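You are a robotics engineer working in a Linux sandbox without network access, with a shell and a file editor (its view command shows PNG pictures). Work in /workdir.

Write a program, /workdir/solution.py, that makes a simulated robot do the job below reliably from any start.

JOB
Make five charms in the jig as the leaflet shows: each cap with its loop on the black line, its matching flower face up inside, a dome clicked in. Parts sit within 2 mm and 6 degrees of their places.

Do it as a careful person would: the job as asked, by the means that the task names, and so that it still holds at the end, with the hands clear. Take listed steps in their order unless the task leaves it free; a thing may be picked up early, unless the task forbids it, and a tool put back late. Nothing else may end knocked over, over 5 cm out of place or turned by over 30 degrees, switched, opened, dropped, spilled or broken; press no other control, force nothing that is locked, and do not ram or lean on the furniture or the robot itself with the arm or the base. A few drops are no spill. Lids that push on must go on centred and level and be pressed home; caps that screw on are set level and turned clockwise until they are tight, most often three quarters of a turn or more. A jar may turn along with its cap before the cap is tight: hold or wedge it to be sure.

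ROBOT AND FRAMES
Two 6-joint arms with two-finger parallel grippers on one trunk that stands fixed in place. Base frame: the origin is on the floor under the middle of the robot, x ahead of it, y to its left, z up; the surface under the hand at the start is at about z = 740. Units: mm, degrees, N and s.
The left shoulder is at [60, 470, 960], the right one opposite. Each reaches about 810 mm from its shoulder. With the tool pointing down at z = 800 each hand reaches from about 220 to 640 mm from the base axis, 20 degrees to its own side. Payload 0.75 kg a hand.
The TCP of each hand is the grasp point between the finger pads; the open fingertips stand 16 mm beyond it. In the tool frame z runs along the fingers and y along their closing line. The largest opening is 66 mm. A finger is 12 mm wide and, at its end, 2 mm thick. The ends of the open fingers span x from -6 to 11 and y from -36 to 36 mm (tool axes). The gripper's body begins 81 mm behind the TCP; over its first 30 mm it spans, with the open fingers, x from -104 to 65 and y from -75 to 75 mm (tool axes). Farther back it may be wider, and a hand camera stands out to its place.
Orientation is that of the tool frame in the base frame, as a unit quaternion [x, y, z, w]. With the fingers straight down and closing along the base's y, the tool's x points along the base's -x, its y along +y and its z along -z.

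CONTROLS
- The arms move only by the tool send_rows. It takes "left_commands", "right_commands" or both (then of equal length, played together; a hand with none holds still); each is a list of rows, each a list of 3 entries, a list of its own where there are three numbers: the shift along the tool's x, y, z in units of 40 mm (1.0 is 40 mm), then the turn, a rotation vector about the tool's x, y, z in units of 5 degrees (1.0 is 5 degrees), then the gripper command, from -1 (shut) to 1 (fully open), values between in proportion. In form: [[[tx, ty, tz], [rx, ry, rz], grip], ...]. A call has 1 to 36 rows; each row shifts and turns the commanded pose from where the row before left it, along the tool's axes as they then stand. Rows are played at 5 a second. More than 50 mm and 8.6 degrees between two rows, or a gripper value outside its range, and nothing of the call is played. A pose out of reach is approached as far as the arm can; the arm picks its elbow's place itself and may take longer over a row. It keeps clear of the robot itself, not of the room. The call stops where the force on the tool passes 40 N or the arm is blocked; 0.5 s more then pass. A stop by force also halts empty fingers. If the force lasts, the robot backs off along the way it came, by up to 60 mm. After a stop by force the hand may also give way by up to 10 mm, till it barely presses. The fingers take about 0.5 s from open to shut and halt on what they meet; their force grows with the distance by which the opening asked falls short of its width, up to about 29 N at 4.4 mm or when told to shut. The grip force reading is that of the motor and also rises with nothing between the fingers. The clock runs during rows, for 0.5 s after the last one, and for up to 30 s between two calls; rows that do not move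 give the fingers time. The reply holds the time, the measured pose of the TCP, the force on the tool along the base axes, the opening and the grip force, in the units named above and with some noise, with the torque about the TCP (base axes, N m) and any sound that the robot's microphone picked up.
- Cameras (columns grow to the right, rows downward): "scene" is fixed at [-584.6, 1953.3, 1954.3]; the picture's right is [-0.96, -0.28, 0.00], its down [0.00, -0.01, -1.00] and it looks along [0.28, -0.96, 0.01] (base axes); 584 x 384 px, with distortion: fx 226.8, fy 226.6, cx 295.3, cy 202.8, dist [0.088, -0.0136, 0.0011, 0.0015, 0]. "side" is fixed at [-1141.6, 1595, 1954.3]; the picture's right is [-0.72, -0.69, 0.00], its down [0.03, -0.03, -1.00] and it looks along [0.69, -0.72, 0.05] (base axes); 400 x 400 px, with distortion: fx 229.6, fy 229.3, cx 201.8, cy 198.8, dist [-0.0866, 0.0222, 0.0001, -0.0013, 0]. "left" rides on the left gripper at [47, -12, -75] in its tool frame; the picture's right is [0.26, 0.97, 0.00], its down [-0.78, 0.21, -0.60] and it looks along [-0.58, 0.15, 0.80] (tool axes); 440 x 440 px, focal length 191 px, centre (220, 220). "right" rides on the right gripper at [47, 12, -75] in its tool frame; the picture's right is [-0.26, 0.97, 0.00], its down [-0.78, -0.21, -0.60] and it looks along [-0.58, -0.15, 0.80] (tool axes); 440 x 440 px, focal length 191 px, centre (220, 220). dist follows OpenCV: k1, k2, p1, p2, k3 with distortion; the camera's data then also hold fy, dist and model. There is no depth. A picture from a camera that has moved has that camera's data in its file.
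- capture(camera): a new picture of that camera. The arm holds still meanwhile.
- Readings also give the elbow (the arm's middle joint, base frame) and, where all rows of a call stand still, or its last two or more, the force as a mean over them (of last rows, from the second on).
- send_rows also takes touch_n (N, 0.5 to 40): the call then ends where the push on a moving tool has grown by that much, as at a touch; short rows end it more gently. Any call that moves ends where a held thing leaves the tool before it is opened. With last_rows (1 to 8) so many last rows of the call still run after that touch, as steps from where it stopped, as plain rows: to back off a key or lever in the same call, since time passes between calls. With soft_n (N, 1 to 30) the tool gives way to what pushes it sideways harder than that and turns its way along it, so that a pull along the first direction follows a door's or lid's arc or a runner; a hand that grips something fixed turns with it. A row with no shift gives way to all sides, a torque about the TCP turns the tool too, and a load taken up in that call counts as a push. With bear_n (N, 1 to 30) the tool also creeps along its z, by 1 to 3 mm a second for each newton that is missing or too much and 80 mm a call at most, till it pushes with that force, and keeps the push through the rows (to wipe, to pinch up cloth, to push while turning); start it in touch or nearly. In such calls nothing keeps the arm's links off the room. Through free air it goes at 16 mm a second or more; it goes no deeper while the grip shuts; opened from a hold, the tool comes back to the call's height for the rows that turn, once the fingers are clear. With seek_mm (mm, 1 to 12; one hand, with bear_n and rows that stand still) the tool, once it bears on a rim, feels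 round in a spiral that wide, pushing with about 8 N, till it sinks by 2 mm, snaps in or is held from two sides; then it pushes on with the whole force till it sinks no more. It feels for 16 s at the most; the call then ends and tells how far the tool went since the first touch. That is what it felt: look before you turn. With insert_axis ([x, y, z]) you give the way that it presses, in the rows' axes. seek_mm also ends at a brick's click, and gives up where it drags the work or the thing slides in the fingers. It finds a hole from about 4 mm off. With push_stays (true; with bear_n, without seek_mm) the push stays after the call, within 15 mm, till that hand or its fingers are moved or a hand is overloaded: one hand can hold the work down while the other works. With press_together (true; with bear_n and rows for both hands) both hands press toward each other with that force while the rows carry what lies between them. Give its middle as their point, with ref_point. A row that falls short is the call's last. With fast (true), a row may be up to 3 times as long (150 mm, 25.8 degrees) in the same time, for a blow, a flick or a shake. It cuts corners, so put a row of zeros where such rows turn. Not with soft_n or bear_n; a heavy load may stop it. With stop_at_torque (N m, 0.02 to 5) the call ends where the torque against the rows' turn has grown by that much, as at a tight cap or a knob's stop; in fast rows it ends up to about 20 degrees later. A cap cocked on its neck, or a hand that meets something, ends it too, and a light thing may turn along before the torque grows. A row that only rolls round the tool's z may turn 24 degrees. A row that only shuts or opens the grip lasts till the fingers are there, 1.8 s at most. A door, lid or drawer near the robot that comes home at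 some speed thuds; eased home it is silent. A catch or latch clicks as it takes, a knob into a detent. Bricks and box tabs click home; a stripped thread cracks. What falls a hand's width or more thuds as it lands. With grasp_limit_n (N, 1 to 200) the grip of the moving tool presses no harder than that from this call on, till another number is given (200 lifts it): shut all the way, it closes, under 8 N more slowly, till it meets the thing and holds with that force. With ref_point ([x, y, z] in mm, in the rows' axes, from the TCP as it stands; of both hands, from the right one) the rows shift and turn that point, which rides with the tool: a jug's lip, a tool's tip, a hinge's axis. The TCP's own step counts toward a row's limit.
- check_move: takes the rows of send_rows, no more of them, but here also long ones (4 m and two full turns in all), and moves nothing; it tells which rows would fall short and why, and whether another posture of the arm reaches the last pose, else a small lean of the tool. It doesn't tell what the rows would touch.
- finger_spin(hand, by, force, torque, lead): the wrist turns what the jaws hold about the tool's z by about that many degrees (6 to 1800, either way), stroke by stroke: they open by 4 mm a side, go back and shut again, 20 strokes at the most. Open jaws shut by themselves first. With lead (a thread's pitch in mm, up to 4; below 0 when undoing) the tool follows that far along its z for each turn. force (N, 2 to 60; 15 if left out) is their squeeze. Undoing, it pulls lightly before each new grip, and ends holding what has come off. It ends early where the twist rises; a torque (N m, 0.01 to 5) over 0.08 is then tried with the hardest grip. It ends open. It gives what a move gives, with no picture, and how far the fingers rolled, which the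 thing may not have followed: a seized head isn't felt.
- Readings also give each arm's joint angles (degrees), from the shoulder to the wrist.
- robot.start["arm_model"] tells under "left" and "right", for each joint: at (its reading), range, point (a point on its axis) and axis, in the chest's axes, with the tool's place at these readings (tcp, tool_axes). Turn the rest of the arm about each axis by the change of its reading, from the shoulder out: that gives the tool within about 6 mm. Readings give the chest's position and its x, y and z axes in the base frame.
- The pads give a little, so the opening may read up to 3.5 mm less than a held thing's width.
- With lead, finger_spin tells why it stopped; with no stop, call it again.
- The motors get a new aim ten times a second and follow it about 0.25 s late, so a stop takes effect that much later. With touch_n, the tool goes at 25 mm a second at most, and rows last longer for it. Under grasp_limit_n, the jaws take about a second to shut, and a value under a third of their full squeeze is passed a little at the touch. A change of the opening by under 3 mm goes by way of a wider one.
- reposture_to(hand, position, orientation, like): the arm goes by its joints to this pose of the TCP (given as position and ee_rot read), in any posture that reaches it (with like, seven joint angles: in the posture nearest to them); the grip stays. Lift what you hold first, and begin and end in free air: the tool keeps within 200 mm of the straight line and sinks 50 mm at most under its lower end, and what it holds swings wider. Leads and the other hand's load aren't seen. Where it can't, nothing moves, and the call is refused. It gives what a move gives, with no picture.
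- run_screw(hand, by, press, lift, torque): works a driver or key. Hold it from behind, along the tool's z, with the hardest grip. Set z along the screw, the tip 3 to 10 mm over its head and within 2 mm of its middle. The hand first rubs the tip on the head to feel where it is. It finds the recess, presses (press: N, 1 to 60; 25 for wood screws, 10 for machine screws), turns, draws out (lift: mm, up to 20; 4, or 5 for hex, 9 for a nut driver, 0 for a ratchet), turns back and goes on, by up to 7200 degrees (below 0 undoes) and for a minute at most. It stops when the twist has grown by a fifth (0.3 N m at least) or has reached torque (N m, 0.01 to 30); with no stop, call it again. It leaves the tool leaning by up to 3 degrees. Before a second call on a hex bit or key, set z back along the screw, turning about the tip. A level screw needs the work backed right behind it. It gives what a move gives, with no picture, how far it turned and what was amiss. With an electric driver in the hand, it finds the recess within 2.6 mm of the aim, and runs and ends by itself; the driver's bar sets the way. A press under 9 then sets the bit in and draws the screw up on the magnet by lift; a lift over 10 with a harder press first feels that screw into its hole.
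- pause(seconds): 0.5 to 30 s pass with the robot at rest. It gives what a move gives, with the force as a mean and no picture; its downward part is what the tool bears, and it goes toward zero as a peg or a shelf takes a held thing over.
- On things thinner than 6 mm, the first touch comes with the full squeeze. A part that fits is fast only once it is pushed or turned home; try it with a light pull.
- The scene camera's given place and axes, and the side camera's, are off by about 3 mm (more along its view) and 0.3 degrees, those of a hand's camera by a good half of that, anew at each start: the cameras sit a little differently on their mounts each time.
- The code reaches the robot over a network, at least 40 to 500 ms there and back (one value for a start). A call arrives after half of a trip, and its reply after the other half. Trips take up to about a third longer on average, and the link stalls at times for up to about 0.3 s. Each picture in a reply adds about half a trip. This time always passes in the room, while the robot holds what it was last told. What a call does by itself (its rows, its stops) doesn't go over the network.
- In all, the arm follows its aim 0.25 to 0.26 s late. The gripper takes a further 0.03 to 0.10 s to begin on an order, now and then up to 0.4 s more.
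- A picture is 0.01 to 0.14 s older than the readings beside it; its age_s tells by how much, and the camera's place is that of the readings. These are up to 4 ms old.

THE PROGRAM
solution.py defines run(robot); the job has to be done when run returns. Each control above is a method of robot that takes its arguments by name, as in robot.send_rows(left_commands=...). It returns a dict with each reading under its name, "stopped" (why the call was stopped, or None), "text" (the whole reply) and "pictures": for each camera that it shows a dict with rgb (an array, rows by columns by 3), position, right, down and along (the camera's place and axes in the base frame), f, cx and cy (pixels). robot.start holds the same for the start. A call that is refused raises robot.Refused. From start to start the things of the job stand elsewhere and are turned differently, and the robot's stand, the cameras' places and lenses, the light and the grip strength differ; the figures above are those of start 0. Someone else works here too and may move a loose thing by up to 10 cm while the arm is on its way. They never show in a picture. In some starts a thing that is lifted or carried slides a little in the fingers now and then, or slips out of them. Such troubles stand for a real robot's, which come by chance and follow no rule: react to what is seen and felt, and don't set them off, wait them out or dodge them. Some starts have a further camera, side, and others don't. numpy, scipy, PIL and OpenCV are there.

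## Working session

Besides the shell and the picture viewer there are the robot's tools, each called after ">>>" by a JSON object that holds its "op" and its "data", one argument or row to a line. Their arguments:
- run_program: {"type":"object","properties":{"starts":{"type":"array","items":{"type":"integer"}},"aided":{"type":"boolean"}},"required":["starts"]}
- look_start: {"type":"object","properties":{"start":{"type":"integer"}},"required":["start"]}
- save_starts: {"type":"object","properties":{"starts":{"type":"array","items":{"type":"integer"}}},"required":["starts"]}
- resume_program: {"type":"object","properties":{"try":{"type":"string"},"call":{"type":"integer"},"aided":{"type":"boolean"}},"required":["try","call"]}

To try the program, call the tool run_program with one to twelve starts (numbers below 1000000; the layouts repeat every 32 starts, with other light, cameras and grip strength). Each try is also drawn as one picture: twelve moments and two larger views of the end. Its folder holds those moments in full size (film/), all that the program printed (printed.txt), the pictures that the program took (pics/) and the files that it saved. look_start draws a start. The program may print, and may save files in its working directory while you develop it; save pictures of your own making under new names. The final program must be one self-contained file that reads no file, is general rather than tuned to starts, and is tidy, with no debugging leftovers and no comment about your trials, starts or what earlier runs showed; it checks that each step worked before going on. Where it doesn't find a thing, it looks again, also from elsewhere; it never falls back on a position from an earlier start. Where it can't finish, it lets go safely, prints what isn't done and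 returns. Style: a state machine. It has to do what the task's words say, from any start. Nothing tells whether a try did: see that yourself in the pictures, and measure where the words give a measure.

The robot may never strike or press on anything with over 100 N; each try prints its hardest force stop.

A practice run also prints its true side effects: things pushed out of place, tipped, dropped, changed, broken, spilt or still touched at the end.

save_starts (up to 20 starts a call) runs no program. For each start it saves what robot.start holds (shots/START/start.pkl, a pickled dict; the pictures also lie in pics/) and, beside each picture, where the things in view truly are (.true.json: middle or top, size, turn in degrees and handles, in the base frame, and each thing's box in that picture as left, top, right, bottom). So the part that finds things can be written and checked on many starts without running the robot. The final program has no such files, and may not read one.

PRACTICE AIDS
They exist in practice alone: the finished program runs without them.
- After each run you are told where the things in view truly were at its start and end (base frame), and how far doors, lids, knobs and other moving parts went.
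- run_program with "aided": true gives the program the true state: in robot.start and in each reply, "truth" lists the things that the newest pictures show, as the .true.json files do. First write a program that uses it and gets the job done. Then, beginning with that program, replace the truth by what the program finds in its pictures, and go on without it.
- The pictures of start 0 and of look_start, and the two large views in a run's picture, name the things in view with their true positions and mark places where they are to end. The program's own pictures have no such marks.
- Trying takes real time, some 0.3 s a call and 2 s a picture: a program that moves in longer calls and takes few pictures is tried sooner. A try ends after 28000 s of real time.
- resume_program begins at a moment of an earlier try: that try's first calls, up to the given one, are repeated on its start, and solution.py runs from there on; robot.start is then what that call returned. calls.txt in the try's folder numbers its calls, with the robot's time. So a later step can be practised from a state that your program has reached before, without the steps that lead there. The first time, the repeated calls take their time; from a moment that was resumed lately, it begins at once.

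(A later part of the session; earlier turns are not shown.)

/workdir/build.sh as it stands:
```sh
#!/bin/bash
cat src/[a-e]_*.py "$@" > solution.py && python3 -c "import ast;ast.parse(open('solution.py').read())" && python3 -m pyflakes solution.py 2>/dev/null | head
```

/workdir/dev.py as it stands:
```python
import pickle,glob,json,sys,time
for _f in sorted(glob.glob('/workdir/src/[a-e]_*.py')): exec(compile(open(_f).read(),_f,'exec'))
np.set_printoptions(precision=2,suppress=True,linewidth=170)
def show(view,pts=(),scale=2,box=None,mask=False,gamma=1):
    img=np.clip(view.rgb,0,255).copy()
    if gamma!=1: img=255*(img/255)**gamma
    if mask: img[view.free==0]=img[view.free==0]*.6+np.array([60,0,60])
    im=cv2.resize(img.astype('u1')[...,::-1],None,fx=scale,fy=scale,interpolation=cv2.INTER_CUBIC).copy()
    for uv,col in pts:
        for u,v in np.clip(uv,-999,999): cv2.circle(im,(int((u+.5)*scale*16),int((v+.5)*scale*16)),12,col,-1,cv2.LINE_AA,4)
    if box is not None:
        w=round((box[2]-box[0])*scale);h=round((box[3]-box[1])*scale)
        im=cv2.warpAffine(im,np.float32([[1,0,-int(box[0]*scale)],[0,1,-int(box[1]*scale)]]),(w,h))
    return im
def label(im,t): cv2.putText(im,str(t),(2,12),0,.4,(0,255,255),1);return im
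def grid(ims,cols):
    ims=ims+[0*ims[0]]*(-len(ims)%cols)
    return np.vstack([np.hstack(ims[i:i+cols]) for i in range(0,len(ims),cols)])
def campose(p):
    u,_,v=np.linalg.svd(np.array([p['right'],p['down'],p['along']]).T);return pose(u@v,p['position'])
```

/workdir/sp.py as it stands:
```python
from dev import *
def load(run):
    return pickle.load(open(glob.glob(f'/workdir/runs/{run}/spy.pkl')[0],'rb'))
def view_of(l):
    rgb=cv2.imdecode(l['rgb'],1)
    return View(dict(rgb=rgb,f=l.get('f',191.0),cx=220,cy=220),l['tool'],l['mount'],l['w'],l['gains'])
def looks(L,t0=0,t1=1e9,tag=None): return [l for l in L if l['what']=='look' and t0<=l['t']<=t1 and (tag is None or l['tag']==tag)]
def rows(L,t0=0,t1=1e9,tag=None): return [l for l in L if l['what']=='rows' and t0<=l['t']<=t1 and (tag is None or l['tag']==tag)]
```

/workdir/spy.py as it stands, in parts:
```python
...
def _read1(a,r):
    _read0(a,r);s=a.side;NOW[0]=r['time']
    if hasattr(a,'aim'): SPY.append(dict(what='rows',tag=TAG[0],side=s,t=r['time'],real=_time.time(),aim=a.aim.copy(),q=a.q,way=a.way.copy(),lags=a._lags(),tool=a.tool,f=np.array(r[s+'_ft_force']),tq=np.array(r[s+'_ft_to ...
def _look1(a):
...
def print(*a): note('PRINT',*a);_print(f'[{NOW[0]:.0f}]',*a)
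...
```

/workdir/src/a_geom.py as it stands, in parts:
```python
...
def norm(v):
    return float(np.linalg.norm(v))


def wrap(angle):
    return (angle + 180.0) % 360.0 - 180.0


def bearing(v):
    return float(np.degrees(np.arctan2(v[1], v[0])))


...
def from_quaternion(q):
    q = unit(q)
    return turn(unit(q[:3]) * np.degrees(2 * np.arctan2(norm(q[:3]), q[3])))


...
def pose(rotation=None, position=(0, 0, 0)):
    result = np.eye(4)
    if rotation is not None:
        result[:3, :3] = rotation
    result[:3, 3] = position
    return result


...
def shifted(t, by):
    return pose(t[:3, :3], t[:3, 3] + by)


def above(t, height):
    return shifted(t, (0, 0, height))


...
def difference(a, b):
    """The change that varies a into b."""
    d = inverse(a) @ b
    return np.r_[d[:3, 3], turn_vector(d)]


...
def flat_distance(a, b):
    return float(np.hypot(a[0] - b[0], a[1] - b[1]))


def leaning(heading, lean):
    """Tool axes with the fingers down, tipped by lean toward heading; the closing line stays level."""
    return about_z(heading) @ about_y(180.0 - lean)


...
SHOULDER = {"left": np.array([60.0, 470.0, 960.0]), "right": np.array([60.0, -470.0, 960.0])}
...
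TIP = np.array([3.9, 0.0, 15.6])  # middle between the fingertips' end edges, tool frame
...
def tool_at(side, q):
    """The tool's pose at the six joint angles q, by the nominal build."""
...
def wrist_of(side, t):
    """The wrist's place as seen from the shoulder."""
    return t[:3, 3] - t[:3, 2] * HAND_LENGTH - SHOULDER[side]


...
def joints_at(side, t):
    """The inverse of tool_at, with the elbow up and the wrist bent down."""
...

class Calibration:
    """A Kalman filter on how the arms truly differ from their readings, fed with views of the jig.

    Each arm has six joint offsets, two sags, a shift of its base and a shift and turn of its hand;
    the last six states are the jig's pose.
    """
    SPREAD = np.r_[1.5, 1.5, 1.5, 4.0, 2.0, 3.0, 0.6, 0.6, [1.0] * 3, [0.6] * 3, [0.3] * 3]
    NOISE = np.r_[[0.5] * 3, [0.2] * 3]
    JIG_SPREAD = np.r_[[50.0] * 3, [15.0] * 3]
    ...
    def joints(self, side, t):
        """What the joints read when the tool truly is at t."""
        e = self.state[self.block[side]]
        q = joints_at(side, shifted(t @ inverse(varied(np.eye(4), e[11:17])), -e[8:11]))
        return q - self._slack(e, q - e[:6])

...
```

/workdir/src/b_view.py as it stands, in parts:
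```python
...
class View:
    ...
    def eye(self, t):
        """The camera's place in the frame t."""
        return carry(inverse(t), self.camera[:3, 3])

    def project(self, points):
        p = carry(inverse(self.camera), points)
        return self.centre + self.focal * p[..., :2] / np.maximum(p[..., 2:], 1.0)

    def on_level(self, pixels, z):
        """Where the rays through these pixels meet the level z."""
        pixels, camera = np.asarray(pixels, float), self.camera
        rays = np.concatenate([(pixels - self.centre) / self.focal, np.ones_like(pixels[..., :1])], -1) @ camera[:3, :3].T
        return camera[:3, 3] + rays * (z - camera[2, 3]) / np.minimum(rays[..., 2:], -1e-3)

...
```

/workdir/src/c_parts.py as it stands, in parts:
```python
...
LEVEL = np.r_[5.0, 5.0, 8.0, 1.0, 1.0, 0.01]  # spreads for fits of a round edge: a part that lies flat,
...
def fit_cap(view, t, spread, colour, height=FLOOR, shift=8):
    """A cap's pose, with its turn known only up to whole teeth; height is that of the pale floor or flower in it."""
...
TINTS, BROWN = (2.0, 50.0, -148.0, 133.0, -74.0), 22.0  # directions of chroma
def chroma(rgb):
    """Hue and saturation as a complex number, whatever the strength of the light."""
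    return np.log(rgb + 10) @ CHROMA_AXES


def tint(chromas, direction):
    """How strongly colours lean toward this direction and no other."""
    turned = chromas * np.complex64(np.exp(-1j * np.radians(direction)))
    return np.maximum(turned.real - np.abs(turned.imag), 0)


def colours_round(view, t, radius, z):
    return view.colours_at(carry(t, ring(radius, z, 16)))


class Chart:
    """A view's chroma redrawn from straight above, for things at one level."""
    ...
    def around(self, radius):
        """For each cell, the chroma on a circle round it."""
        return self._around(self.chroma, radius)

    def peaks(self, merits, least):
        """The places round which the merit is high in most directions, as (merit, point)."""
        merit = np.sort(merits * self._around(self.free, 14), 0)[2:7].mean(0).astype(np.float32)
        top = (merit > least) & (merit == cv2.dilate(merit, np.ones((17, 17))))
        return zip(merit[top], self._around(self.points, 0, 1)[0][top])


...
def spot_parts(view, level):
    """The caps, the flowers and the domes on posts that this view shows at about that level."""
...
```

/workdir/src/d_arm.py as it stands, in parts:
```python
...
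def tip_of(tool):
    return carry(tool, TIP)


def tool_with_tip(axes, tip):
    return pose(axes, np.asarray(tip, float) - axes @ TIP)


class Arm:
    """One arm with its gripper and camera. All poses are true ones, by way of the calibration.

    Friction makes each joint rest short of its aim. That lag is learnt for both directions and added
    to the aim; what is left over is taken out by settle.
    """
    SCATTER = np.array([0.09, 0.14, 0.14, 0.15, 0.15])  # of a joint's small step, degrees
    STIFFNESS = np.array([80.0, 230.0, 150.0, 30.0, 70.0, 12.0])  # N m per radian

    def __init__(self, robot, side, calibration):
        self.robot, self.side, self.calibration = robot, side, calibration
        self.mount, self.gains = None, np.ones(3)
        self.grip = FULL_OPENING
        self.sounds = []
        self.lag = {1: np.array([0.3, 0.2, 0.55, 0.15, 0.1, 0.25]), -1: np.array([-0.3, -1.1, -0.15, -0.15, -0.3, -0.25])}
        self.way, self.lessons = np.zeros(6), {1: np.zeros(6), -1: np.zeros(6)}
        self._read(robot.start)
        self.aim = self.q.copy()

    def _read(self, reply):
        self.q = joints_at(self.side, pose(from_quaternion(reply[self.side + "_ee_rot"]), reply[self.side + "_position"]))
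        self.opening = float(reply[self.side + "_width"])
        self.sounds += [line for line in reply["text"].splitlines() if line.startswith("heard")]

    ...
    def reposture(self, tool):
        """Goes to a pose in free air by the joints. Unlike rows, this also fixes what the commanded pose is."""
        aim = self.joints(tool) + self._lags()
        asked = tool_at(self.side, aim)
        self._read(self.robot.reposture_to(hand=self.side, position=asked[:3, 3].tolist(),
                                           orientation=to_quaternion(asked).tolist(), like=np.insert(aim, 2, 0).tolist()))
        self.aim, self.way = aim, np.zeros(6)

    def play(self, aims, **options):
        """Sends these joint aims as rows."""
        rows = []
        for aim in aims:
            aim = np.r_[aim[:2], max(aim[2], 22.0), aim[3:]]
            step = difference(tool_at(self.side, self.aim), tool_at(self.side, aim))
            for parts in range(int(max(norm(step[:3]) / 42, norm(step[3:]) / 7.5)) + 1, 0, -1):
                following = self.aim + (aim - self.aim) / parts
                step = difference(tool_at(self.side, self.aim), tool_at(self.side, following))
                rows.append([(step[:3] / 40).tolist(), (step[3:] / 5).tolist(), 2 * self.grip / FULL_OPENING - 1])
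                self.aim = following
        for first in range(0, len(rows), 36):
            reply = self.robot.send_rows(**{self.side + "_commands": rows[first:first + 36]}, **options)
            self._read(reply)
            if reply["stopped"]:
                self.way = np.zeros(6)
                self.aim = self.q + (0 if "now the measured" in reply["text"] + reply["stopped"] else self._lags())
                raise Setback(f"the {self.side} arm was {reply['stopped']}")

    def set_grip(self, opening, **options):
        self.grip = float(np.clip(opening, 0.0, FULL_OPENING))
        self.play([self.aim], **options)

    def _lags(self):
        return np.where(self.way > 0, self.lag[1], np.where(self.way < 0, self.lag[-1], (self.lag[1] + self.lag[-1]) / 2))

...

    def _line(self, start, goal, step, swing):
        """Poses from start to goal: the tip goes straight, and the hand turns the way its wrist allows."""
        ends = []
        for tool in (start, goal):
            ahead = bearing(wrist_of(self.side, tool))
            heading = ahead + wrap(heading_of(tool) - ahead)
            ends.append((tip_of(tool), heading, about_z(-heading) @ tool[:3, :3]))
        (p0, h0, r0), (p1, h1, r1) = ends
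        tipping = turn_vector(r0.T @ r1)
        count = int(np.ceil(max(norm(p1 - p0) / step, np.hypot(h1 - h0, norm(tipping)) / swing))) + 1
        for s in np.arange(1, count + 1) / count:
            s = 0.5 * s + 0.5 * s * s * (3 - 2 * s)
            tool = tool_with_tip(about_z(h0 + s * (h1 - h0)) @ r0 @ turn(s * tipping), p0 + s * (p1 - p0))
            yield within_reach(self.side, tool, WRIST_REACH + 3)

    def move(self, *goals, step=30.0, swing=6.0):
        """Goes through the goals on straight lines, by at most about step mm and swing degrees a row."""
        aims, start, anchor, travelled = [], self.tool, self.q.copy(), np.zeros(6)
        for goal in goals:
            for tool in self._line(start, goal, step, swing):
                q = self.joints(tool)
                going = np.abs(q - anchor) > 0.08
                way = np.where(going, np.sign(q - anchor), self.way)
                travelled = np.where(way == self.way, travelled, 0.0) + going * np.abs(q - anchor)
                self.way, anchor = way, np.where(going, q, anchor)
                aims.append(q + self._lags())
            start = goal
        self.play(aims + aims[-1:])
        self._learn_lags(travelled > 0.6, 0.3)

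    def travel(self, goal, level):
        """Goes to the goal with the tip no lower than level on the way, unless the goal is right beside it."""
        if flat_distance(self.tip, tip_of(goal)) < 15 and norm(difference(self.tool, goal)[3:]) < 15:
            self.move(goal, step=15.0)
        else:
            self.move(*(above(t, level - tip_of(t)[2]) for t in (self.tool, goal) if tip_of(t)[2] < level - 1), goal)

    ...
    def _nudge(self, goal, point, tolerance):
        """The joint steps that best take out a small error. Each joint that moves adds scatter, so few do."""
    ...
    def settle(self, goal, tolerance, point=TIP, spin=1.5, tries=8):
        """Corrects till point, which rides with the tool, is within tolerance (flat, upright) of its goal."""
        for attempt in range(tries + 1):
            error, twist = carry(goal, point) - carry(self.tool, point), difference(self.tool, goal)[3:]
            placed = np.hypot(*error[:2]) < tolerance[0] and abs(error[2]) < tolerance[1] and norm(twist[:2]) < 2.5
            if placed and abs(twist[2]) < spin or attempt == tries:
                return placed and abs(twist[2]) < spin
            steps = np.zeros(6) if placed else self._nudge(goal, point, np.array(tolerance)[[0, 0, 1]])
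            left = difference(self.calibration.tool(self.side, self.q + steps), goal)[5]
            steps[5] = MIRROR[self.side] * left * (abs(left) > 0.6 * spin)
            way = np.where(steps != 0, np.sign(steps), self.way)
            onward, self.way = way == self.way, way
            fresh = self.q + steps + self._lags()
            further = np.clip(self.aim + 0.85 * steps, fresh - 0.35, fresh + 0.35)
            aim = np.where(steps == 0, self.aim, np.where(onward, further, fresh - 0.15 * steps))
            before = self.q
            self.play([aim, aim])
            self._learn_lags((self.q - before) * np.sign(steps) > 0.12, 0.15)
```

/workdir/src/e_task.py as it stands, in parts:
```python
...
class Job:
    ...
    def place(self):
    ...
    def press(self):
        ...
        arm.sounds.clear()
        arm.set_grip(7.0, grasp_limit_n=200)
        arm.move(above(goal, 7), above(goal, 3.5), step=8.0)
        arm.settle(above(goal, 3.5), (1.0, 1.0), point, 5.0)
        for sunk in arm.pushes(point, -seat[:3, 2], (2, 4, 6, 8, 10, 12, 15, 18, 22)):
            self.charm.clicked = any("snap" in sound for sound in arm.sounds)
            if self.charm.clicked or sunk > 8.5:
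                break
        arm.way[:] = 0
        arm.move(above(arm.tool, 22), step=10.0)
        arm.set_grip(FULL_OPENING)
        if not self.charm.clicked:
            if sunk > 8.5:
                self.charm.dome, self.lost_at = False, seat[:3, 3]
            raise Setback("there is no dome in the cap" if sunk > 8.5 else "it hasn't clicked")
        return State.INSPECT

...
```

```bash
cd /workdir && python3 - <<'EOF'
from dev import *
L=pickle.load(open(sorted(glob.glob('runs/*/log.pkl'))[-1],'rb'))
D=np.array([np.delete(l['j'],2)-l['q'] for l in L if l['j'] is not None]);print(D.mean(0),D.std(0))
def refine(side,q,j):
    T=tool_at(side,q)
    S=np.array([difference(T,tool_at(side,q+0.01*e))/0.01 for e in np.eye(6)]).T/np.r_[[.03]*3,[.035]*3][:,None]
    return q+np.linalg.solve(S.T@S+np.eye(6)/.03**2,(j-q)/.03**2)
prev=None
for l in L[:100]:
    if l['j'] is None: print(l['tag'],end=' ');continue
    q=refine('left',l['q'],np.delete(l['j'],2))
    if prev is not None: print(f"{l['t']:5.1f}",q-prev,'lag',l['aim']-q)
    prev=q
EOF
```

```text
[-0.03  0.03 -0.07  0.01  0.09 -0.04] [0.03 0.05 0.08 0.07 0.1  0.07]
start   5.0 [-0.01  0.03 -0.01  0.01  0.04 -0.  ] lag [ 0.   -0.66 -0.24 -0.12 -0.15 -0.19]
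  6.2 [-0.02  0.04  0.   -0.01 -0.02 -0.01] lag [ 0.02 -0.7  -0.24 -0.11 -0.12 -0.19]
  7.5 [-0.    0.01  0.    0.   -0.01  0.  ] lag [ 0.02 -0.71 -0.24 -0.11 -0.12 -0.19]
  8.7 [-0.    0.01  0.02 -0.    0.   -0.  ] lag [ 0.02 -0.72 -0.26 -0.11 -0.12 -0.19]
move  13.4 [ 0.01  0.13 -0.23 -0.31  0.08  0.07] lag [ 0.01 -0.63  0.06  0.05 -0.57 -0.01]
 14.6 [ 0.01  0.03 -0.01  0.   -0.07  0.  ] lag [ 0.   -0.66  0.07  0.05 -0.49 -0.01]
 15.8 [ 0.01  0.02 -0.01 -0.06  0.04  0.01] lag [-0.01 -0.69  0.07  0.1  -0.54 -0.02]
 17.0 [0.   0.01 0.03 0.   0.   0.  ] lag [-0.01 -0.7   0.04  0.1  -0.54 -0.02]
 18.1 [ 0.01  0.04  0.01 -0.06  0.01  0.02] lag [-0.02 -0.73  0.03  0.16 -0.55 -0.04]
zero zero close  23.0 [-0.02  0.01  0.59  0.09 -0.34 -0.01] lag [-0.   -0.74 -0.56  0.07 -0.21 -0.02]
 24.2 [ 0.01  0.02 -0.   -0.02 -0.01  0.01] lag [-0.01 -0.76 -0.56  0.09 -0.2  -0.03]
open close open step4  30.1 [ 0.02  0.    0.02  0.2  -0.68  0.02] lag [-0.03 -0.77 -0.59 -0.11 -0.02 -0.05]
 31.4 [ 0.    0.01  0.01  0.   -0.    0.  ] lag [-0.03 -0.78 -0.6  -0.11 -0.02 -0.05]
step4  33.6 [-0.01  0.05 -0.12  0.01  0.13 -0.01] lag [-0.02 -0.83 -0.48 -0.12 -0.44 -0.05]
 34.9 [-0.   -0.    0.   -0.02 -0.03  0.  ] lag [-0.02 -0.83 -0.49 -0.11 -0.41 -0.05]
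step2  37.2 [ 0.    0.04 -0.11  0.04 -0.15 -0.  ] lag [-0.03 -0.87 -0.87 -0.15 -0.26 -0.05]
 38.4 [-0.   -0.02  0.    0.02 -0.03 -0.  ] lag [-0.02 -0.85 -0.88 -0.17 -0.23 -0.04]
step2  40.8 [-0.02  0.04 -0.65 -0.    0.3   0.02] lag [-0.   -0.88 -0.53 -0.17 -0.53 -0.07]
 42.0 [ 0.01  0.   -0.07 -0.12 -0.   -0.02] lag [-0.01 -0.88 -0.46 -0.05 -0.53 -0.04]
step3  44.3 [-0.01  0.04  0.01 -0.33 -0.41 -0.04] lag [ 0.   -0.92 -0.46 -0.22 -0.12 -0.01]
 45.5 [0.   0.   0.01 0.   0.   0.  ] lag [-0.   -0.92 -0.48 -0.23 -0.12 -0.01]
step3  47.8 [ 0.03  0.   -0.01 -0.58  0.01  0.02] lag [-0.03 -0.93 -0.47  0.05 -0.13 -0.03]
 49.0 [0. 0. 0. 0. 0. 0.] lag [-0.03 -0.93 -0.47  0.05 -0.13 -0.03]
move  53.9 [-0.02 -0.54 -0.09  1.2   1.08 -0.11] lag [-0.01 -0.72  0.15  0.01 -0.38  0.08]
 55.2 [ 0.    0.01  0.07  0.   -0.04  0.  ] lag [-0.01 -0.73  0.08  0.01 -0.34  0.08]
 56.4 [-0.    0.01  0.02 -0.   -0.04  0.  ] lag [-0.01 -0.74  0.06  0.01 -0.3   0.08]
 57.6 [0.   0.01 0.03 0.   0.   0.  ] lag [-0.02 -0.75  0.03  0.01 -0.3   0.08]
 58.9 [-0.02  0.    0.07  0.01 -0.01 -0.01] lag [ 0.   -0.75 -0.04  0.   -0.29  0.08]
zero zero close  63.8 [ 0.02  0.05  0.32 -0.02  0.01  0.02] lag [-0.01 -0.8  -0.36  0.02 -0.3   0.07]
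 65.0 [-0.    0.01  0.    0.   -0.01  0.  ] lag [-0.01 -0.81 -0.36  0.02 -0.3   0.07]
open close open step4  70.6 [-0.    0.06  0.01 -0.18  0.12  0.03] lag [-0.01 -0.88 -0.37  0.2   0.08  0.03]
 71.8 [0.   0.   0.01 0.   0.   0.  ] lag [-0.02 -0.88 -0.38  0.2   0.08  0.03]
step4  74.1 [-0.02  0.04 -0.03  0.04  0.56 -0.02] lag [ 0.   -0.91 -0.35  0.16 -0.18  0.05]
 75.3 [ 0.01  0.02 -0.01  0.   -0.01  0.  ] lag [-0.   -0.93 -0.34  0.16 -0.17  0.04]
step2  77.7 [-0.   -0.05  0.4   0.37 -0.26 -0.01] lag [-0.   -0.88 -0.25 -0.21  0.09  0.06]
 78.9 [ 0.02  0.02  0.   -0.21  0.08 -0.01] lag [-0.02 -0.9  -0.25  0.01  0.01  0.07]
step2  81.2 [-0.02  0.02  0.17  0.01  0.17 -0.  ] lag [ 0.   -0.92 -0.12 -0.   -0.16  0.07]
 82.4 [ 0.    0.01  0.01  0.   -0.    0.  ] lag [ 0.   -0.93 -0.13 -0.   -0.16  0.07]
step3  84.7 [ 0.    0.01  0.03  0.32  0.16 -0.01] lag [-0.   -0.95 -0.16  0.17 -0.32  0.08]
 85.9 [-0.    0.01 -0.    0.   -0.01  0.  ] lag [-0.   -0.96 -0.16  0.17 -0.32  0.08]
step3  88.2 [ 0.04  0.02  0.01  0.37 -0.    0.04] lag [-0.04 -0.98 -0.17  0.11 -0.31  0.03]
 89.5 [-0.    0.01 -0.    0.   -0.01  0.  ] lag [-0.04 -0.99 -0.17  0.11 -0.31  0.03]
move  94.4 [-0.01 -0.41 -1.05 -0.74 -0.53 -0.56] lag [-0.03 -0.57  0.01 -0.19 -0.41  0.1 ]
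 95.6 [-0.01  0.    0.06 -0.02 -0.04 -0.06] lag [-0.02 -0.57 -0.05 -0.17 -0.37  0.16]
 96.8 [ 0.   -0.01  0.07  0.   -0.04  0.  ] lag [-0.02 -0.57 -0.12 -0.17 -0.33  0.15]
 98.1 [-0.01  0.04  0.01  0.03  0.01 -0.01] lag [-0.01 -0.6  -0.12 -0.2  -0.35  0.16]
 99.3 [ 0.01  0.01  0.02 -0.05  0.    0.02] lag [-0.02 -0.61 -0.14 -0.15 -0.35  0.15]
zero zero close 104.2 [-0.02  0.06  0.25 -0.15 -0.23  0.02] lag [ 0.   -0.68 -0.39 -0.   -0.12  0.13]
105.4 [ 0.    0.01  0.01  0.   -0.    0.  ] lag [-0.   -0.69 -0.4  -0.01 -0.12  0.13]
open close open step4 111.3 [ 0.    0.13  0.1   0.06 -0.61 -0.01] lag [-0.01 -0.82 -0.51 -0.07 -0.01  0.13]
112.6 [-0.01  0.01  0.01 -0.   -0.   -0.  ] lag [-0.   -0.83 -0.52 -0.07 -0.01  0.14]
step4 114.9 [ 0.01  0.   -0.01  0.   -0.    0.  ] lag [-0.01 -0.83 -0.51 -0.07 -0.3   0.13]
116.1 [-0.    0.03 -0.05 -0.    0.02 -0.  ] lag [-0.   -0.87 -0.46 -0.07 -0.32  0.14]
step2 118.4 [ 0.02 -0.01 -0.14  0.07 -0.19 -0.01] lag [-0.02 -0.85 -0.82 -0.14 -0.14  0.14]
119.6 [ 0.    0.   -0.02  0.   -0.01  0.  ] lag [-0.02 -0.86 -0.8  -0.14 -0.13  0.14]
step2 121.9 [-0.01  0.04 -0.68  0.    0.46 -0.01] lag [-0.01 -0.9  -0.42 -0.14 -0.59  0.16]
123.1 [-0.01  0.01 -0.03 -0.   -0.01 -0.  ] lag [-0.   -0.9  -0.4  -0.14 -0.58  0.16]
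step3 125.5 [ 0.    0.04 -0.05 -0.31 -0.18  0.01] lag [-0.   -0.94 -0.35 -0.33 -0.4   0.15]
126.7 [-0.    0.02 -0.05 -0.    0.03 -0.  ] lag [ 0.   -0.97 -0.3  -0.33 -0.43  0.15]
step3 
```

```bash
cd /workdir && python3 - <<'EOF'
def sub(path,a,b,n=1):
    s=open(path).read();assert s.count(a)>=1,(path,a);open(path,'w').write(s.replace(a,b) if n==0 else s.replace(a,b,n))
sub('src/d_arm.py','''        self.q = joints_at(self.side, pose(from_quaternion(reply[self.side + "_ee_rot"]), reply[self.side + "_position"]))
''','''        read = pose(from_quaternion(reply[self.side + "_ee_rot"]), reply[self.side + "_position"])
        self.q = blend_readings(self.side, read, np.delete(reply[self.side + "_joint angles"], 2))
''')
sub('src/a_geom.py','''class Calibration:''','''def blend_readings(side, t, q):
    """The joint angles from the readings of the tool's pose and of the joints, which are rounded about alike."""
    exact = joints_at(side, t)
    slope = np.array([difference(t, tool_at(side, exact + 0.01 * e)) / 0.01 for e in np.eye(6)]).T
    return exact + np.linalg.solve(slope.T @ slope + np.eye(6), np.clip(wrap(q - exact), -1, 1))


class Calibration:''')
EOF
cat > exp.py <<'EOF'

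def run(robot):
    import pickle
    rng=np.random.default_rng(1);log=[]
    a=Arm(robot,'left',Calibration())
    def centre(): return (a.lag[1]+a.lag[-1])/2
    def v0(goal,st):
        a.settle(goal,(0.3,0.6),spin=1.5,tries=1)
    def v1(goal,st,n=2):
        steps=a._nudge(goal,TIP,np.array([.4,.4,.8]));way=np.sign(steps);t=a.q+steps
        a.way=way;edge=t+a._lags();a.way=np.zeros(6)
        a.play([edge]*n+[t+centre()])
        for w in (1,-1): a.lag[w]=a.lag[w]+(way==w)*0.5*np.clip(t-a.q,-.4,.4)
    def v3(goal,st): v1(goal,st,3)
    def v2(goal,st):
        t=a.joints(goal)
        st['c']=t+centre() if 'c' not in st else st['c']+(t-a.q)
        band=np.array([.3,.65,.55,.25,.3,.25])
        a.play([st['c']+band*k for k in (2.2,-2.0,1.8,-1.6,1.4,-1.2,1.0,-0.7,0)]);a.way=np.zeros(6)
    goals=[((530,180),10),((430,-20),15),((580,60),34),((450,230),0),((590,190),20)]
    a.reposture(tool_with_tip(leaning(-20,0),(400,200,880)));a.set_grip(43)
    for (x,y),lean in goals:
        for name,f in (('v0',v0),('v1',v1),('v2',v2),('v3',v3)):
            p=np.array([x,y,825.]);G=tool_with_tip(leaning(bearing(p-SHOULDER['left'])+rng.uniform(-20,20),lean),p)
            a.grip=43;a.move(shifted(G,(-20,20,45)));a.move(above(G,18));a.move(above(G,6),G,step=8.0)
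            E=[a.tip-tip_of(G)];st={};Q=[(a.aim.copy(),a.q.copy())]
            for k in range(4 if name=='v2' else 6): f(G,st);E.append(a.tip-tip_of(G));Q.append((a.aim.copy(),a.q.copy()))
            before=a.tip;a.set_grip(31,grasp_limit_n=12)
            log.append(dict(name=name,E=np.array(E),drift=a.tip-before,reach=norm(wrist_of('left',G)),Q=Q,goal=a.joints(G),lag={k:v.copy() for k,v in a.lag.items()}))
    pickle.dump(log,open('log.pkl','wb'))
EOF
./build.sh exp.py
```

```text
(no output)
```

>>> {"op": "run_program", "data": {
  "starts": [12,38],
  "aided": true
}}

```text
start 12: the program ran to its end; ended at 315 s after 190 calls; force stops 0; side effects: none; picture: runs/018_start12/film.png
truly, at the start (base frame, mm): charm jig middle [415.0, -80.0, 757.0], turned 152.0 degrees; red charm cap middle [588.0, 182.0, 760.0], turned -55.0 degrees; red flower disc middle [630.0, -85.0, 758.0], turned 90.0 degrees; yellow charm cap middle [518.0, 164.0, 760.0], turned -110.0 degrees; yellow flower disc middle [630.0, 95.0, 758.0], turned 160.0 degrees; blue charm cap middle [587.0, 247.0, 760.0], turned -140.0 degrees; blue flower disc middle [630.0, -145.0, 758.0], turned -130.0 degrees; green charm cap middle [518.0, 290.0, 760.0], turned -75.0 degrees; green flower disc middle [630.0, -25.0, 758.0], turned -60.0 degrees; purple charm cap middle [517.0, 230.0, 760.0], turned -30.0 degrees; purple flower disc middle [630.0, 35.0, 758.0], turned 10.0 degrees; charms project board middle [590.0, -25.0, 748.0], turned -90.0 degrees
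truly, at the end (base frame, mm): charm jig middle [415.0, -80.0, 757.0], turned 152.0 degrees; red charm cap middle [588.0, 182.0, 760.0], turned -55.0 degrees; red flower disc middle [630.0, -85.0, 758.0], turned 90.0 degrees; yellow charm cap middle [518.0, 164.0, 760.0], turned -110.0 degrees; yellow flower disc middle [630.0, 95.0, 758.0], turned 160.0 degrees; blue charm cap middle [587.0, 247.0, 760.0], turned -140.0 degrees; blue flower disc middle [630.0, -145.0, 758.0], turned -130.0 degrees; green charm cap middle [518.0, 290.0, 760.0], turned -75.0 degrees; green flower disc middle [630.0, -25.0, 758.0], turned -60.0 degrees; purple charm cap middle [517.0, 230.0, 760.0], turned -30.0 degrees; purple flower disc middle [630.0, 35.0, 758.0], turned 10.0 degrees; charms project board middle [590.0, -25.0, 748.0], turned -90.0 degrees; charm leaflet middle [855.0, -130.0, 873.0], turned -87.0 degrees

start 38: the program ran to its end; ended at 285 s after 190 calls; force stops 0; side effects: none; picture: runs/018_start38/film.png
truly, at the start (base frame, mm): charm jig middle [399.0, 1.0, 759.0], turned 178.0 degrees; red charm cap middle [538.0, 182.0, 760.0], turned -55.0 degrees; red flower disc middle [580.0, -85.0, 758.0], turned 90.0 degrees; yellow charm cap middle [468.0, 164.0, 760.0], turned -110.0 degrees; yellow flower disc middle [580.0, 95.0, 758.0], turned 160.0 degrees; blue charm cap middle [537.0, 248.0, 760.0], turned -140.0 degrees; blue flower disc middle [580.0, -145.0, 758.0], turned -130.0 degrees; green charm cap middle [468.0, 290.0, 760.0], turned -75.0 degrees; green flower disc middle [580.0, -25.0, 758.0], turned -60.0 degrees; purple charm cap middle [467.0, 230.0, 760.0], turned -30.0 degrees; purple flower disc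 middle [580.0, 35.0, 758.0], turned 10.0 degrees; glass dome middle [465.0, -215.0, 761.0], turned 90.0 degrees; charms project board middle [540.0, -25.0, 748.0], turned -90.0 degrees; teal t-shirt middle [560.0, -528.0, 776.0], its own corners (two of the hem, then the upper outer ends) [[555.0, -449.0, 745.0], [563.0, -521.0, 745.0], [461.0, -577.0, 745.0], [636.0, -473.0, 745.0]], the middle of its top edge [536.0, -612.0, 749.0], 20% lying open; shirt basket middle [550.0, -524.0, 765.0], turned -180.0 degrees
truly, at the end (base frame, mm): charm jig middle [399.0, 1.0, 759.0], turned 178.0 degrees; red charm cap middle [538.0, 182.0, 760.0], turned -55.0 degrees; red flower disc middle [580.0, -85.0, 758.0], turned 90.0 degrees; yellow charm cap middle [468.0, 164.0, 760.0], turned -110.0 degrees; yellow flower disc middle [580.0, 95.0, 758.0], turned 160.0 degrees; blue charm cap middle [537.0, 248.0, 760.0], turned -140.0 degrees; blue flower disc middle [580.0, -145.0, 758.0], turned -130.0 degrees; green charm cap middle [468.0, 290.0, 760.0], turned -75.0 degrees; green flower disc middle [580.0, -25.0, 758.0], turned -60.0 degrees; purple charm cap middle [467.0, 230.0, 760.0], turned -30.0 degrees; purple flower disc middle [580.0, 35.0, 758.0], turned 10.0 degrees; charms project board middle [540.0, -25.0, 748.0], turned -90.0 degrees; charm leaflet middle [809.0, -44.0, 873.0], turned -85.0 degrees; teal t-shirt middle [560.0, -528.0, 776.0], its own corners (two of the hem, then the upper outer ends) [[555.0, -449.0, 745.0], [563.0, -521.0, 745.0], [461.0, -577.0, 745.0], [636.0, -473.0, 745.0]], the middle of its top edge [536.0, -612.0, 749.0], 20% lying open; shirt basket middle [550.0, -524.0, 765.0], turned -180.0 degrees
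```

```bash
cd /workdir && cat > t_set.py <<'EOF'
from dev import *
L=sum([pickle.load(open(f,'rb')) for f in sorted(glob.glob(f'runs/{sys.argv[1]}*/log.pkl'))],[])
for name in sorted({l['name'] for l in L}):
    S=[l for l in L if l['name']==name];E=np.array([l['E'] for l in S]);D=np.array([l['drift'] for l in S])
    print(name,'flat median',np.median(np.hypot(E[...,0],E[...,1]),0),'max',np.hypot(E[...,0],E[...,1]).max(0).round(1))
    print('   z rms',np.sqrt((E[...,2]**2).mean(0)),'drift',np.linalg.norm(D,axis=1).round(1))
EOF
python3 t_set.py 018
```

```text
v0 flat median [1.37 1.15 1.03 0.69 0.86 1.01 0.79] max [3.3 5.4 3.4 2.  2.6 4.5 2.6]
   z rms [1.36 2.98 2.09 1.65 1.93 2.14 1.55] drift [2.1 2.  1.2 0.6 1.4 1.2 2.4 0.3 0.8 0.6]
v1 flat median [0.99 0.64 0.62 0.47 0.51 0.48 0.59] max [1.5 1.6 1.2 1.8 2.  2.5 2. ]
   z rms [1.01 0.91 1.08 0.86 0.92 1.04 0.92] drift [0.8 0.5 0.4 1.  1.  1.5 0.6 2.2 1.3 0.4]
v2 flat median [0.94 1.13 1.61 1.57 1.55] max [1.4 3.4 4.5 4.4 2.6]
   z rms [0.78 1.47 2.22 3.16 2.45] drift [0.9 0.2 1.  0.6 1.4 1.5 1.1 2.7 0.1 1.5]
v3 flat median [0.91 0.69 0.73 0.61 0.61 0.68 0.73] max [1.6 1.9 1.4 1.  2.5 1.6 1.7]
   z rms [1.15 1.34 0.82 0.66 1.02 0.97 0.63] drift [1.4 2.2 1.9 1.  0.5 2.4 0.7 1.5 1.  1. ]
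```

```bash
cd /workdir && python3 - <<'EOF'
from dev import *
L=pickle.load(open('runs/018_start12/log.pkl','rb'))
for l in L[:12]:
    if l['name'] in('v1','v2'):
        print(l['name'],round(l['reach']),'lag+',l['lag'][1][:5],'lag-',l['lag'][-1][:5],'drift',l['drift'])
        for (a0,q0),(a1,q1),e in zip(l['Q'],l['Q'][1:],l['E'][1:]): print('   daim',(a1-a0)[:5],'dq',(q1-q0)[:5],'lag',(a1-q1)[:5],'E',e.round(1))
EOF
```

```text
v1 526 lag+ [ 0.36 -0.55 -0.18  0.15  0.4 ] lag- [-0.21 -1.82 -0.88 -0.11 -0.3 ] drift [ 0.56 -0.53  0.2 ]
   daim [-0.25 -0.35 -0.67  0.16  0.79] dq [-0.    0.06 -0.01 -0.    0.17] lag [ 0.08 -1.01 -0.51 -0.01  0.1 ] E [ 0.5 -0.6  2.2]
   daim [-0.    0.08 -0.01 -0.   -0.03] dq [ 0.01  0.29  0.01 -0.09  0.27] lag [ 0.06 -1.23 -0.54  0.08 -0.2 ] E [-0.8  0.5 -0.8]
   daim [ 0.01  0.04  0.01 -0.09 -0.  ] dq [-0.    0.01 -0.02  0.07 -0.19] lag [ 0.08 -1.2  -0.51 -0.09 -0.01] E [-0.3 -0.1 -0.7]
   daim [-0.    0.01 -0.02 -0.02  0.06] dq [-0.   -0.01  0.01 -0.23 -0.01] lag [ 0.08 -1.17 -0.54  0.12  0.06] E [ 0.1  0.5 -0.6]
   daim [-0.   -0.01  0.01  0.05 -0.01] dq [ 0.02 -0.01  0.01  0.13 -0.02] lag [ 0.06 -1.18 -0.53  0.03  0.07] E [-0.2 -0.  -0.6]
   daim [ 0.02 -0.01  0.01 -0.05 -0.02] dq [-0.01 -0.    0.   -0.04  0.  ] lag [ 0.09 -1.18 -0.53  0.01  0.05] E [-0.1  0.2 -0.6]
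v2 526 lag+ [ 0.33 -0.53 -0.18  0.1   0.3 ] lag- [-0.26 -1.89 -0.97 -0.12 -0.3 ] drift [-0.33  0.78 -0.2 ]
   daim [-0.29 -0.67 -0.37 -0.11  0.32] dq [-0.15  0.07  0.    0.02  0.03] lag [ 0.03 -1.25 -0.5   0.06  0.03] E [ 0.4 -0.1 -0. ]
   daim [-0.01 -0.05  0.08  0.07  0.03] dq [-0.01 -0.17  0.32  0.16 -0.02] lag [ 0.03 -1.14 -0.74 -0.03  0.08] E [-0.9  0.2 -0.1]
   daim [-0.    0.12 -0.24 -0.09  0.05] dq [ 0.01  0.19 -0.64 -0.05  0.52] lag [ 0.02 -1.21 -0.34 -0.07 -0.38] E [ 0.2 -0.4  1.2]
   daim [-0.01 -0.08  0.4  -0.04 -0.46] dq [ 0.06 -0.14  0.44  0.01 -0.91] lag [-0.05 -1.15 -0.38 -0.13  0.06] E [ 0.9 -1.5  0.7]
v1 567 lag+ [ 0.3  -0.95  0.38  0.06 -0.47] lag- [-0.28 -2.25 -0.47 -0.15 -0.64] drift [0.35 0.32 0.1 ]
   daim [ 0.23 -0.5  -0.87  0.06  0.6 ] dq [-0.03  0.01 -0.12  0.2  -0.29] lag [ 0.04 -1.52 -0.   -0.14 -0.13] E [ 0.8 -1.4  1. ]
   daim [-0.03  0.01 -0.12  0.12  0.15] dq [ 0.02 -0.03 -0.25 -0.    0.62] lag [-0.   -1.48  0.13 -0.02 -0.59] E [ 0.1 -0.7  2.3]
   daim [ 0.02  0.19 -0.25 -0.12  0.13] dq [-0.    0.41 -0.07 -0.02 -0.02] lag [ 0.01 -1.7  -0.06 -0.12 -0.44] E [-0.2 -0.2 -1.7]
   daim [-0.   -0.03 -0.07  0.07  0.1 ] dq [-0.02  0.   -0.11 -0.1   0.35] lag [ 0.03 -1.73 -0.02  0.05 -0.69] E [-0.2  0.7 -1.4]
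   daim [-0.02  0.13 -0.28 -0.1   0.17] dq [ 0.02  0.01 -0.5  -0.07 -0.22] lag [-0.01 -1.61  0.21  0.03 -0.3 ] E [ 1.7 -1.8  1.7]
   daim [ 0.02  0.01 -0.25 -0.07  0.48] dq [-0.02 -0.02 -0.04  0.04  0.85] lag [ 0.03 -1.58 -0.   -0.09 -0.67] E [-0.   0.4  1.4]
v2 568 lag+ [ 0.3  -0.84  0.24  0.06 -0.35] lag- [-0.28 -2.27 -0.62 -0.15 -0.48] drift [ 0.11 -0.11  0.19]
   daim [ 0.29 -0.65 -0.54 -0.1   0.2 ] dq [-0.11  0.46 -0.48  0.16  0.35] lag [ 0.03 -1.78 -0.08 -0.07 -0.33] E [ 0.3 -0.1 -1.7]
   daim [ 0.02 -0.22  0.11 -0.02  0.08] dq [ 0.05 -0.24  0.02 -0.08  0.45] lag [ 0.01 -1.76  0.01 -0.01 -0.7 ] E [-0.5  0.7  0.4]
   daim [-0.03  0.02  0.09  0.06 -0.37] dq [ 0.02 -0.02  0.07  0.03 -0.63] lag [-0.04 -1.73  0.03  0.03 -0.45] E [ 0.4 -1.1  0.7]
   daim [-0.04  0.03  0.02  0.04  0.25] dq [-0.07 -0.08  0.35  0.11  0.3 ] lag [-0.01 -1.62 -0.3  -0.04 -0.49] E [-0.8  1.3 -0.9]
v1 555 lag+ [ 0.28 -0.69 -0.1   0.3  -0.08] lag- [-0.32 -2.22 -1.02  0.09 -0.39] drift [0.32 0.01 0.2 ]
   daim [ 0.31 -0.67 -0.52 -0.11  0.17] dq [-0.01  0.03 -0.02 -0.18  0.11] lag [-0.01 -1.46 -0.54  0.16 -0.26] E [-0.1  0.1 -1.1]
   daim [-0.01 -0.07 -0.02 -0.03  0.11] dq [ 0.01 -0.01 -0.04 -0.12  0.34] lag [-0.03 -1.52 -0.52  0.25 -0.49] E [-1.   0.5 -1.4]
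   daim [ 0.01  0.06 -0.04 -0.12 -0.01] dq [ 0.   -0.02 -0.01 -0.   -0.03] lag [-0.02 -1.44 -0.55  0.13 -0.47] E [-0.9  0.4 -1. ]
   daim [ 0.   -0.02 -0.01 -0.   -0.06] dq [-0.01  0.05 -0.27  0.01 -0.54] lag [-0.01 -1.51 -0.29  0.12  0.01] E [ 1.9 -0.8  1.1]
   daim [-0.01  0.05 -0.27  0.01  0.43] dq [-0.02 -0.03 -0.16 -0.42  0.88] lag [ 0.   -1.43 -0.4   0.55 -0.44] E [0.4 0.7 0.8]
   daim [-0.02 -0.03 -0.16 -0.12  0.21] dq [-0.    0.02 -0.09  0.02  0.14] lag [-0.02 -1.48 -0.46  0.41 -0.38] E [0.2 0.6 1. ]
v2 549 lag+ [ 0.27 -0.7  -0.1   0.29 -0.02] lag- [-0.32 -2.25 -1.04  0.05 -0.37] drift [-0.16 -0.98  0.01]
   daim [-0.29 -0.79 -0.48  0.09  0.17] dq [ 0.01  0.01 -0.06 -0.   -0.25] lag [-0.07 -1.56 -0.53  0.06  0.04] E [ 0.1 -1.1 -0.2]
   daim [-0.04 -0.08  0.04 -0.11  0.24] dq [-0.09  0.09 -0.1  -0.26  0.45] lag [-0.02 -1.72 -0.38  0.22 -0.17] E [ 0.4  1.  -1.2]
   daim [ 0.05 -0.16  0.15  0.15 -0.21] dq [ 0.12 -0.18 -0.04  0.17  0.  ] lag [-0.09 -1.7  -0.19  0.2  -0.39] E [-0.3 -0.8  1.1]
   daim [-0.07  0.02  0.19 -0.01 -0.22] dq [-0.12 -0.17  0.56  0.   -0.2 ] lag [-0.05 -1.52 -0.56  0.19 -0.4 ] E [-0.8  1.4 -0.4]
```

```bash
cd /workdir && python3 - <<'EOF'
from dev import *
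L=sum([pickle.load(open(f,'rb')) for f in sorted(glob.glob('runs/018*/log.pkl'))],[])
for j in range(6):
    best=[]
    for p in np.arange(.12,1.0,.005):
        s=0;n=0
        for l in L:
            q=np.array([x[1][j] for x in l['Q']]);d=np.diff(q);d=d[abs(d)>0.1]
            s+=np.cos(2*np.pi*d/p).sum();n+=len(d)
        best.append((round(s/max(n,1),2),round(p,3),n))
    print(j,sorted(best)[-3:])
# cartesian view: commanded minus reached, for wiggle trials, about each trial's mean
R=[]
for l in L:
    if l['name']=='v2':
        d=np.array([difference(tool_at('left',a),tool_at('left',q)) for a,q in l['Q'][1:]]);R+=list(d-d.mean(0))
        lag=np.array([a-q for a,q in l['Q'][1:]]);R[-4:]=list(np.c_[d-d.mean(0),lag-lag.mean(0)])
R=np.array(R);print(R.std(0));print(np.corrcoef(R[:,6:].T))
EOF
```

```text
0 [(np.float64(0.36), np.float64(0.12), 24), (np.float64(0.41), np.float64(0.13), 24), (np.float64(0.44), np.float64(0.125), 24)]
1 [(np.float64(0.15), np.float64(0.145), 48), (np.float64(0.18), np.float64(0.125), 48), (np.float64(0.18), np.float64(0.15), 48)]
2 [(np.float64(0.09), np.float64(0.13), 71), (np.float64(0.15), np.float64(0.215), 71), (np.float64(0.15), np.float64(0.22), 71)]
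3 [(np.float64(0.17), np.float64(0.145), 96), (np.float64(0.17), np.float64(0.155), 96), (np.float64(0.19), np.float64(0.15), 96)]
4 [(np.float64(0.09), np.float64(0.155), 135), (np.float64(0.11), np.float64(0.145), 135), (np.float64(0.11), np.float64(0.15), 135)]
5 [(np.float64(0.17), np.float64(0.135), 52), (np.float64(0.18), np.float64(0.13), 52), (np.float64(0.18), np.float64(0.14), 52)]
[1.49 0.85 1.12 0.09 0.24 0.11 0.08 0.11 0.26 0.09 0.22 0.13]
[[ 1.    0.23 -0.18  0.01  0.18  0.68]
 [ 0.23  1.   -0.36 -0.47  0.08  0.28]
 [-0.18 -0.36  1.    0.22 -0.44 -0.31]
 [ 0.01 -0.47  0.22  1.   -0.32 -0.16]
 [ 0.18  0.08 -0.44 -0.32  1.    0.06]
 [ 0.68  0.28 -0.31 -0.16  0.06  1.  ]]
```

```bash
cd /workdir && python3 - <<'EOF'
def sub(path,a,b,n=1):
    s=open(path).read();assert s.count(a)>=1,(path,a);open(path,'w').write(s.replace(a,b) if n==0 else s.replace(a,b,n))
A='src/d_arm.py';s=open(A).read()
def between(s,a,b): i=s.index(a);return s[i:s.index(b,i)]
sub(A,between(s,'    Friction makes each joint','    STIFFNESS'),'''    Friction makes each joint stop short of its aim. That lag is learnt for both directions and added to
    the aim on the way; at the end the aim is put in the middle between them, so that the joint doesn't creep on.
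    """
    SCATTER = np.array([0.06, 0.13, 0.18, 0.13, 0.22])  # of a joint's small step, degrees
''')
sub(A,"        self.way, self.lessons = np.zeros(6), {1: np.zeros(6), -1: np.zeros(6)}\n","        self.lessons = {1: np.zeros(6), -1: np.zeros(6)}\n")
sub(A,"        self.aim, self.way = aim, np.zeros(6)\n","        self.aim = aim\n")
sub(A,"                self.way = np.zeros(6)\n","")
sub(A,between(s,'    def _lags(self)','    def _line'),'''    def _lags(self, way=0):
        """The lags of joints that turn that way (1 or -1) or rest (0)."""
        return (self.lag[1] + self.lag[-1] + way * (self.lag[1] - self.lag[-1])) / 2

    def _arrive(self, aims, target, way, rate):
        """Plays aims that lead to the joint angles target, and learns from how far the joints miss them."""
        self.play(aims + [aims[-1], target + self._lags()])
        for w in (1, -1):
            share, fresh = np.abs(way) * np.where(way == w, 1.0, 0.4), 1 / (1 + self.lessons[w])
            self.lag[w] = self.lag[w] + share * np.maximum(rate, fresh) * np.clip(target - self.q, -0.45 - fresh, 0.45 + fresh)
            self.lessons[w] += way == w

''')
sub(A,between(s,'        aims, start, anchor, travelled','    def travel'),'''        aims, start, anchor, way = [], self.tool, self.q.copy(), np.zeros(6)
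        for goal in goals:
            for tool in self._line(start, goal, step, swing):
                q = self.joints(tool)
                going = np.abs(q - anchor) > 0.08
                way, anchor = np.where(going, np.sign(q - anchor), way), np.where(going, q, anchor)
                aims.append(q + self._lags(way))
            start = goal
        self._arrive(aims, q, way, 0.3)

''')
sub(A,s[s.index('            way = np.where(steps != 0'):],'''            self._arrive([self.q + steps + self._lags(np.sign(steps))], self.q + steps, np.sign(steps), 0.4)
''')
sub('src/e_task.py',"        arm.way[:] = 0\n","")
sub('spy.py',"way=a.way.copy(),lags=a._lags(),","lag={k:v.copy() for k,v in a.lag.items()},")
EOF
python3 - <<'EOF'
from sp import *
L=load('016_start12')
for l in looks(L,150,182):
    v=view_of(l);tr=[x[1] for x in l['truth'] if 'yellow charm' in x[0]][0]
    p=np.array(tr)+(1,2,-14)
    for level in (757,735):
        ch=Chart(v,level)
        middle=ch.around(5.5);walls,outside=[ch.around(r)-middle for r in (12,14,16.5)],ch.around(22)-middle
        d=TINTS[1]
        wall=np.max([tint(w,d) for w in walls],0)-tint(outside,d)
        px=v.project(p+(0,0,4));q=v.on_level(px,level)
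        pk=[(round(float(m),2),round(flat_distance(pt,q),1)) for m,pt in ch.peaks(wall*(abs(middle)<.4),0.02) if flat_distance(pt,q)<15]
        print(round(l['t']),level,pk,'found',[(x.kind.name,x.colour,x.place.round()) for x in spot_parts(v,level) if flat_distance(x.place,p)<25])
    t=pose(None,p);f=fit_cap(v,t,LEVEL,1)
    c=lambda r,z:(lambda x:(round(float(abs(x)),2),round(float(np.degrees(np.angle(x))))))(chroma(colours_round(v,f.pose,r,z)).mean())
    print('    sup',round(f.support,2),'floor',c(6,1.6),'wall',c(14.2,5),'out',c(22,0),'bright',[np.median(colours_round(v,f.pose,r,z)).round() for r,z in ((6,1.6),(14.2,5),(22,0))])
EOF
```

```text
152 757 [(0.13, 1.2)] found []
152 735 [(0.34, 2.5)] found [('cap', 1, array([319.,  82., 728.]))]
    sup 0.91 floor (0.13, 35) wall (0.84, 45) out (0.46, 35) bright [np.float32(134.0), np.float32(79.0), np.float32(93.0)]
162 757 [(0.04, 3.4)] found []
162 735 [(0.06, 2.6)] found []
    sup 0.79 floor (0.02, 44) wall (0.39, 40) out (0.34, 36) bright [np.float32(180.0), np.float32(112.0), np.float32(115.0)]
165 757 [(0.04, 1.8)] found []
165 735 [(0.05, 3.5)] found []
    sup 0.77 floor (0.02, 50) wall (0.38, 40) out (0.34, 35) bright [np.float32(178.0), np.float32(103.0), np.float32(112.0)]
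168 757 [(0.03, 4.7)] found []
168 735 [] found []
    sup 0.87 floor (0.02, 42) wall (0.35, 39) out (0.38, 37) bright [np.float32(175.0), np.float32(111.0), np.float32(122.0)]
170 757 [] found []
170 735 [] found []
    sup 0.95 floor (0.02, 46) wall (0.38, 40) out (0.34, 36) bright [np.float32(190.0), np.float32(100.0), np.float32(106.0)]
173 757 [(0.12, 1.3)] found [('cap', 1, array([353.,  69., 730.]))]
173 735 [(0.14, 1.8)] found [('cap', 1, array([353.,  69., 729.]))]
    sup 0.76 floor (0.14, 37) wall (0.62, 42) out (0.44, 35) bright [np.float32(82.0), np.float32(47.0), np.float32(58.0)]
181 757 [(0.18, 0.7)] found [('cap', 1, array([354.,  69., 728.]))]
181 735 [(0.38, 2.2)] found [('cap', 1, array([354.,  69., 728.]))]
    sup 0.87 floor (0.14, 35) wall (0.85, 45) out (0.48, 34) bright [np.float32(134.0), np.float32(66.0), np.float32(87.0)]
```

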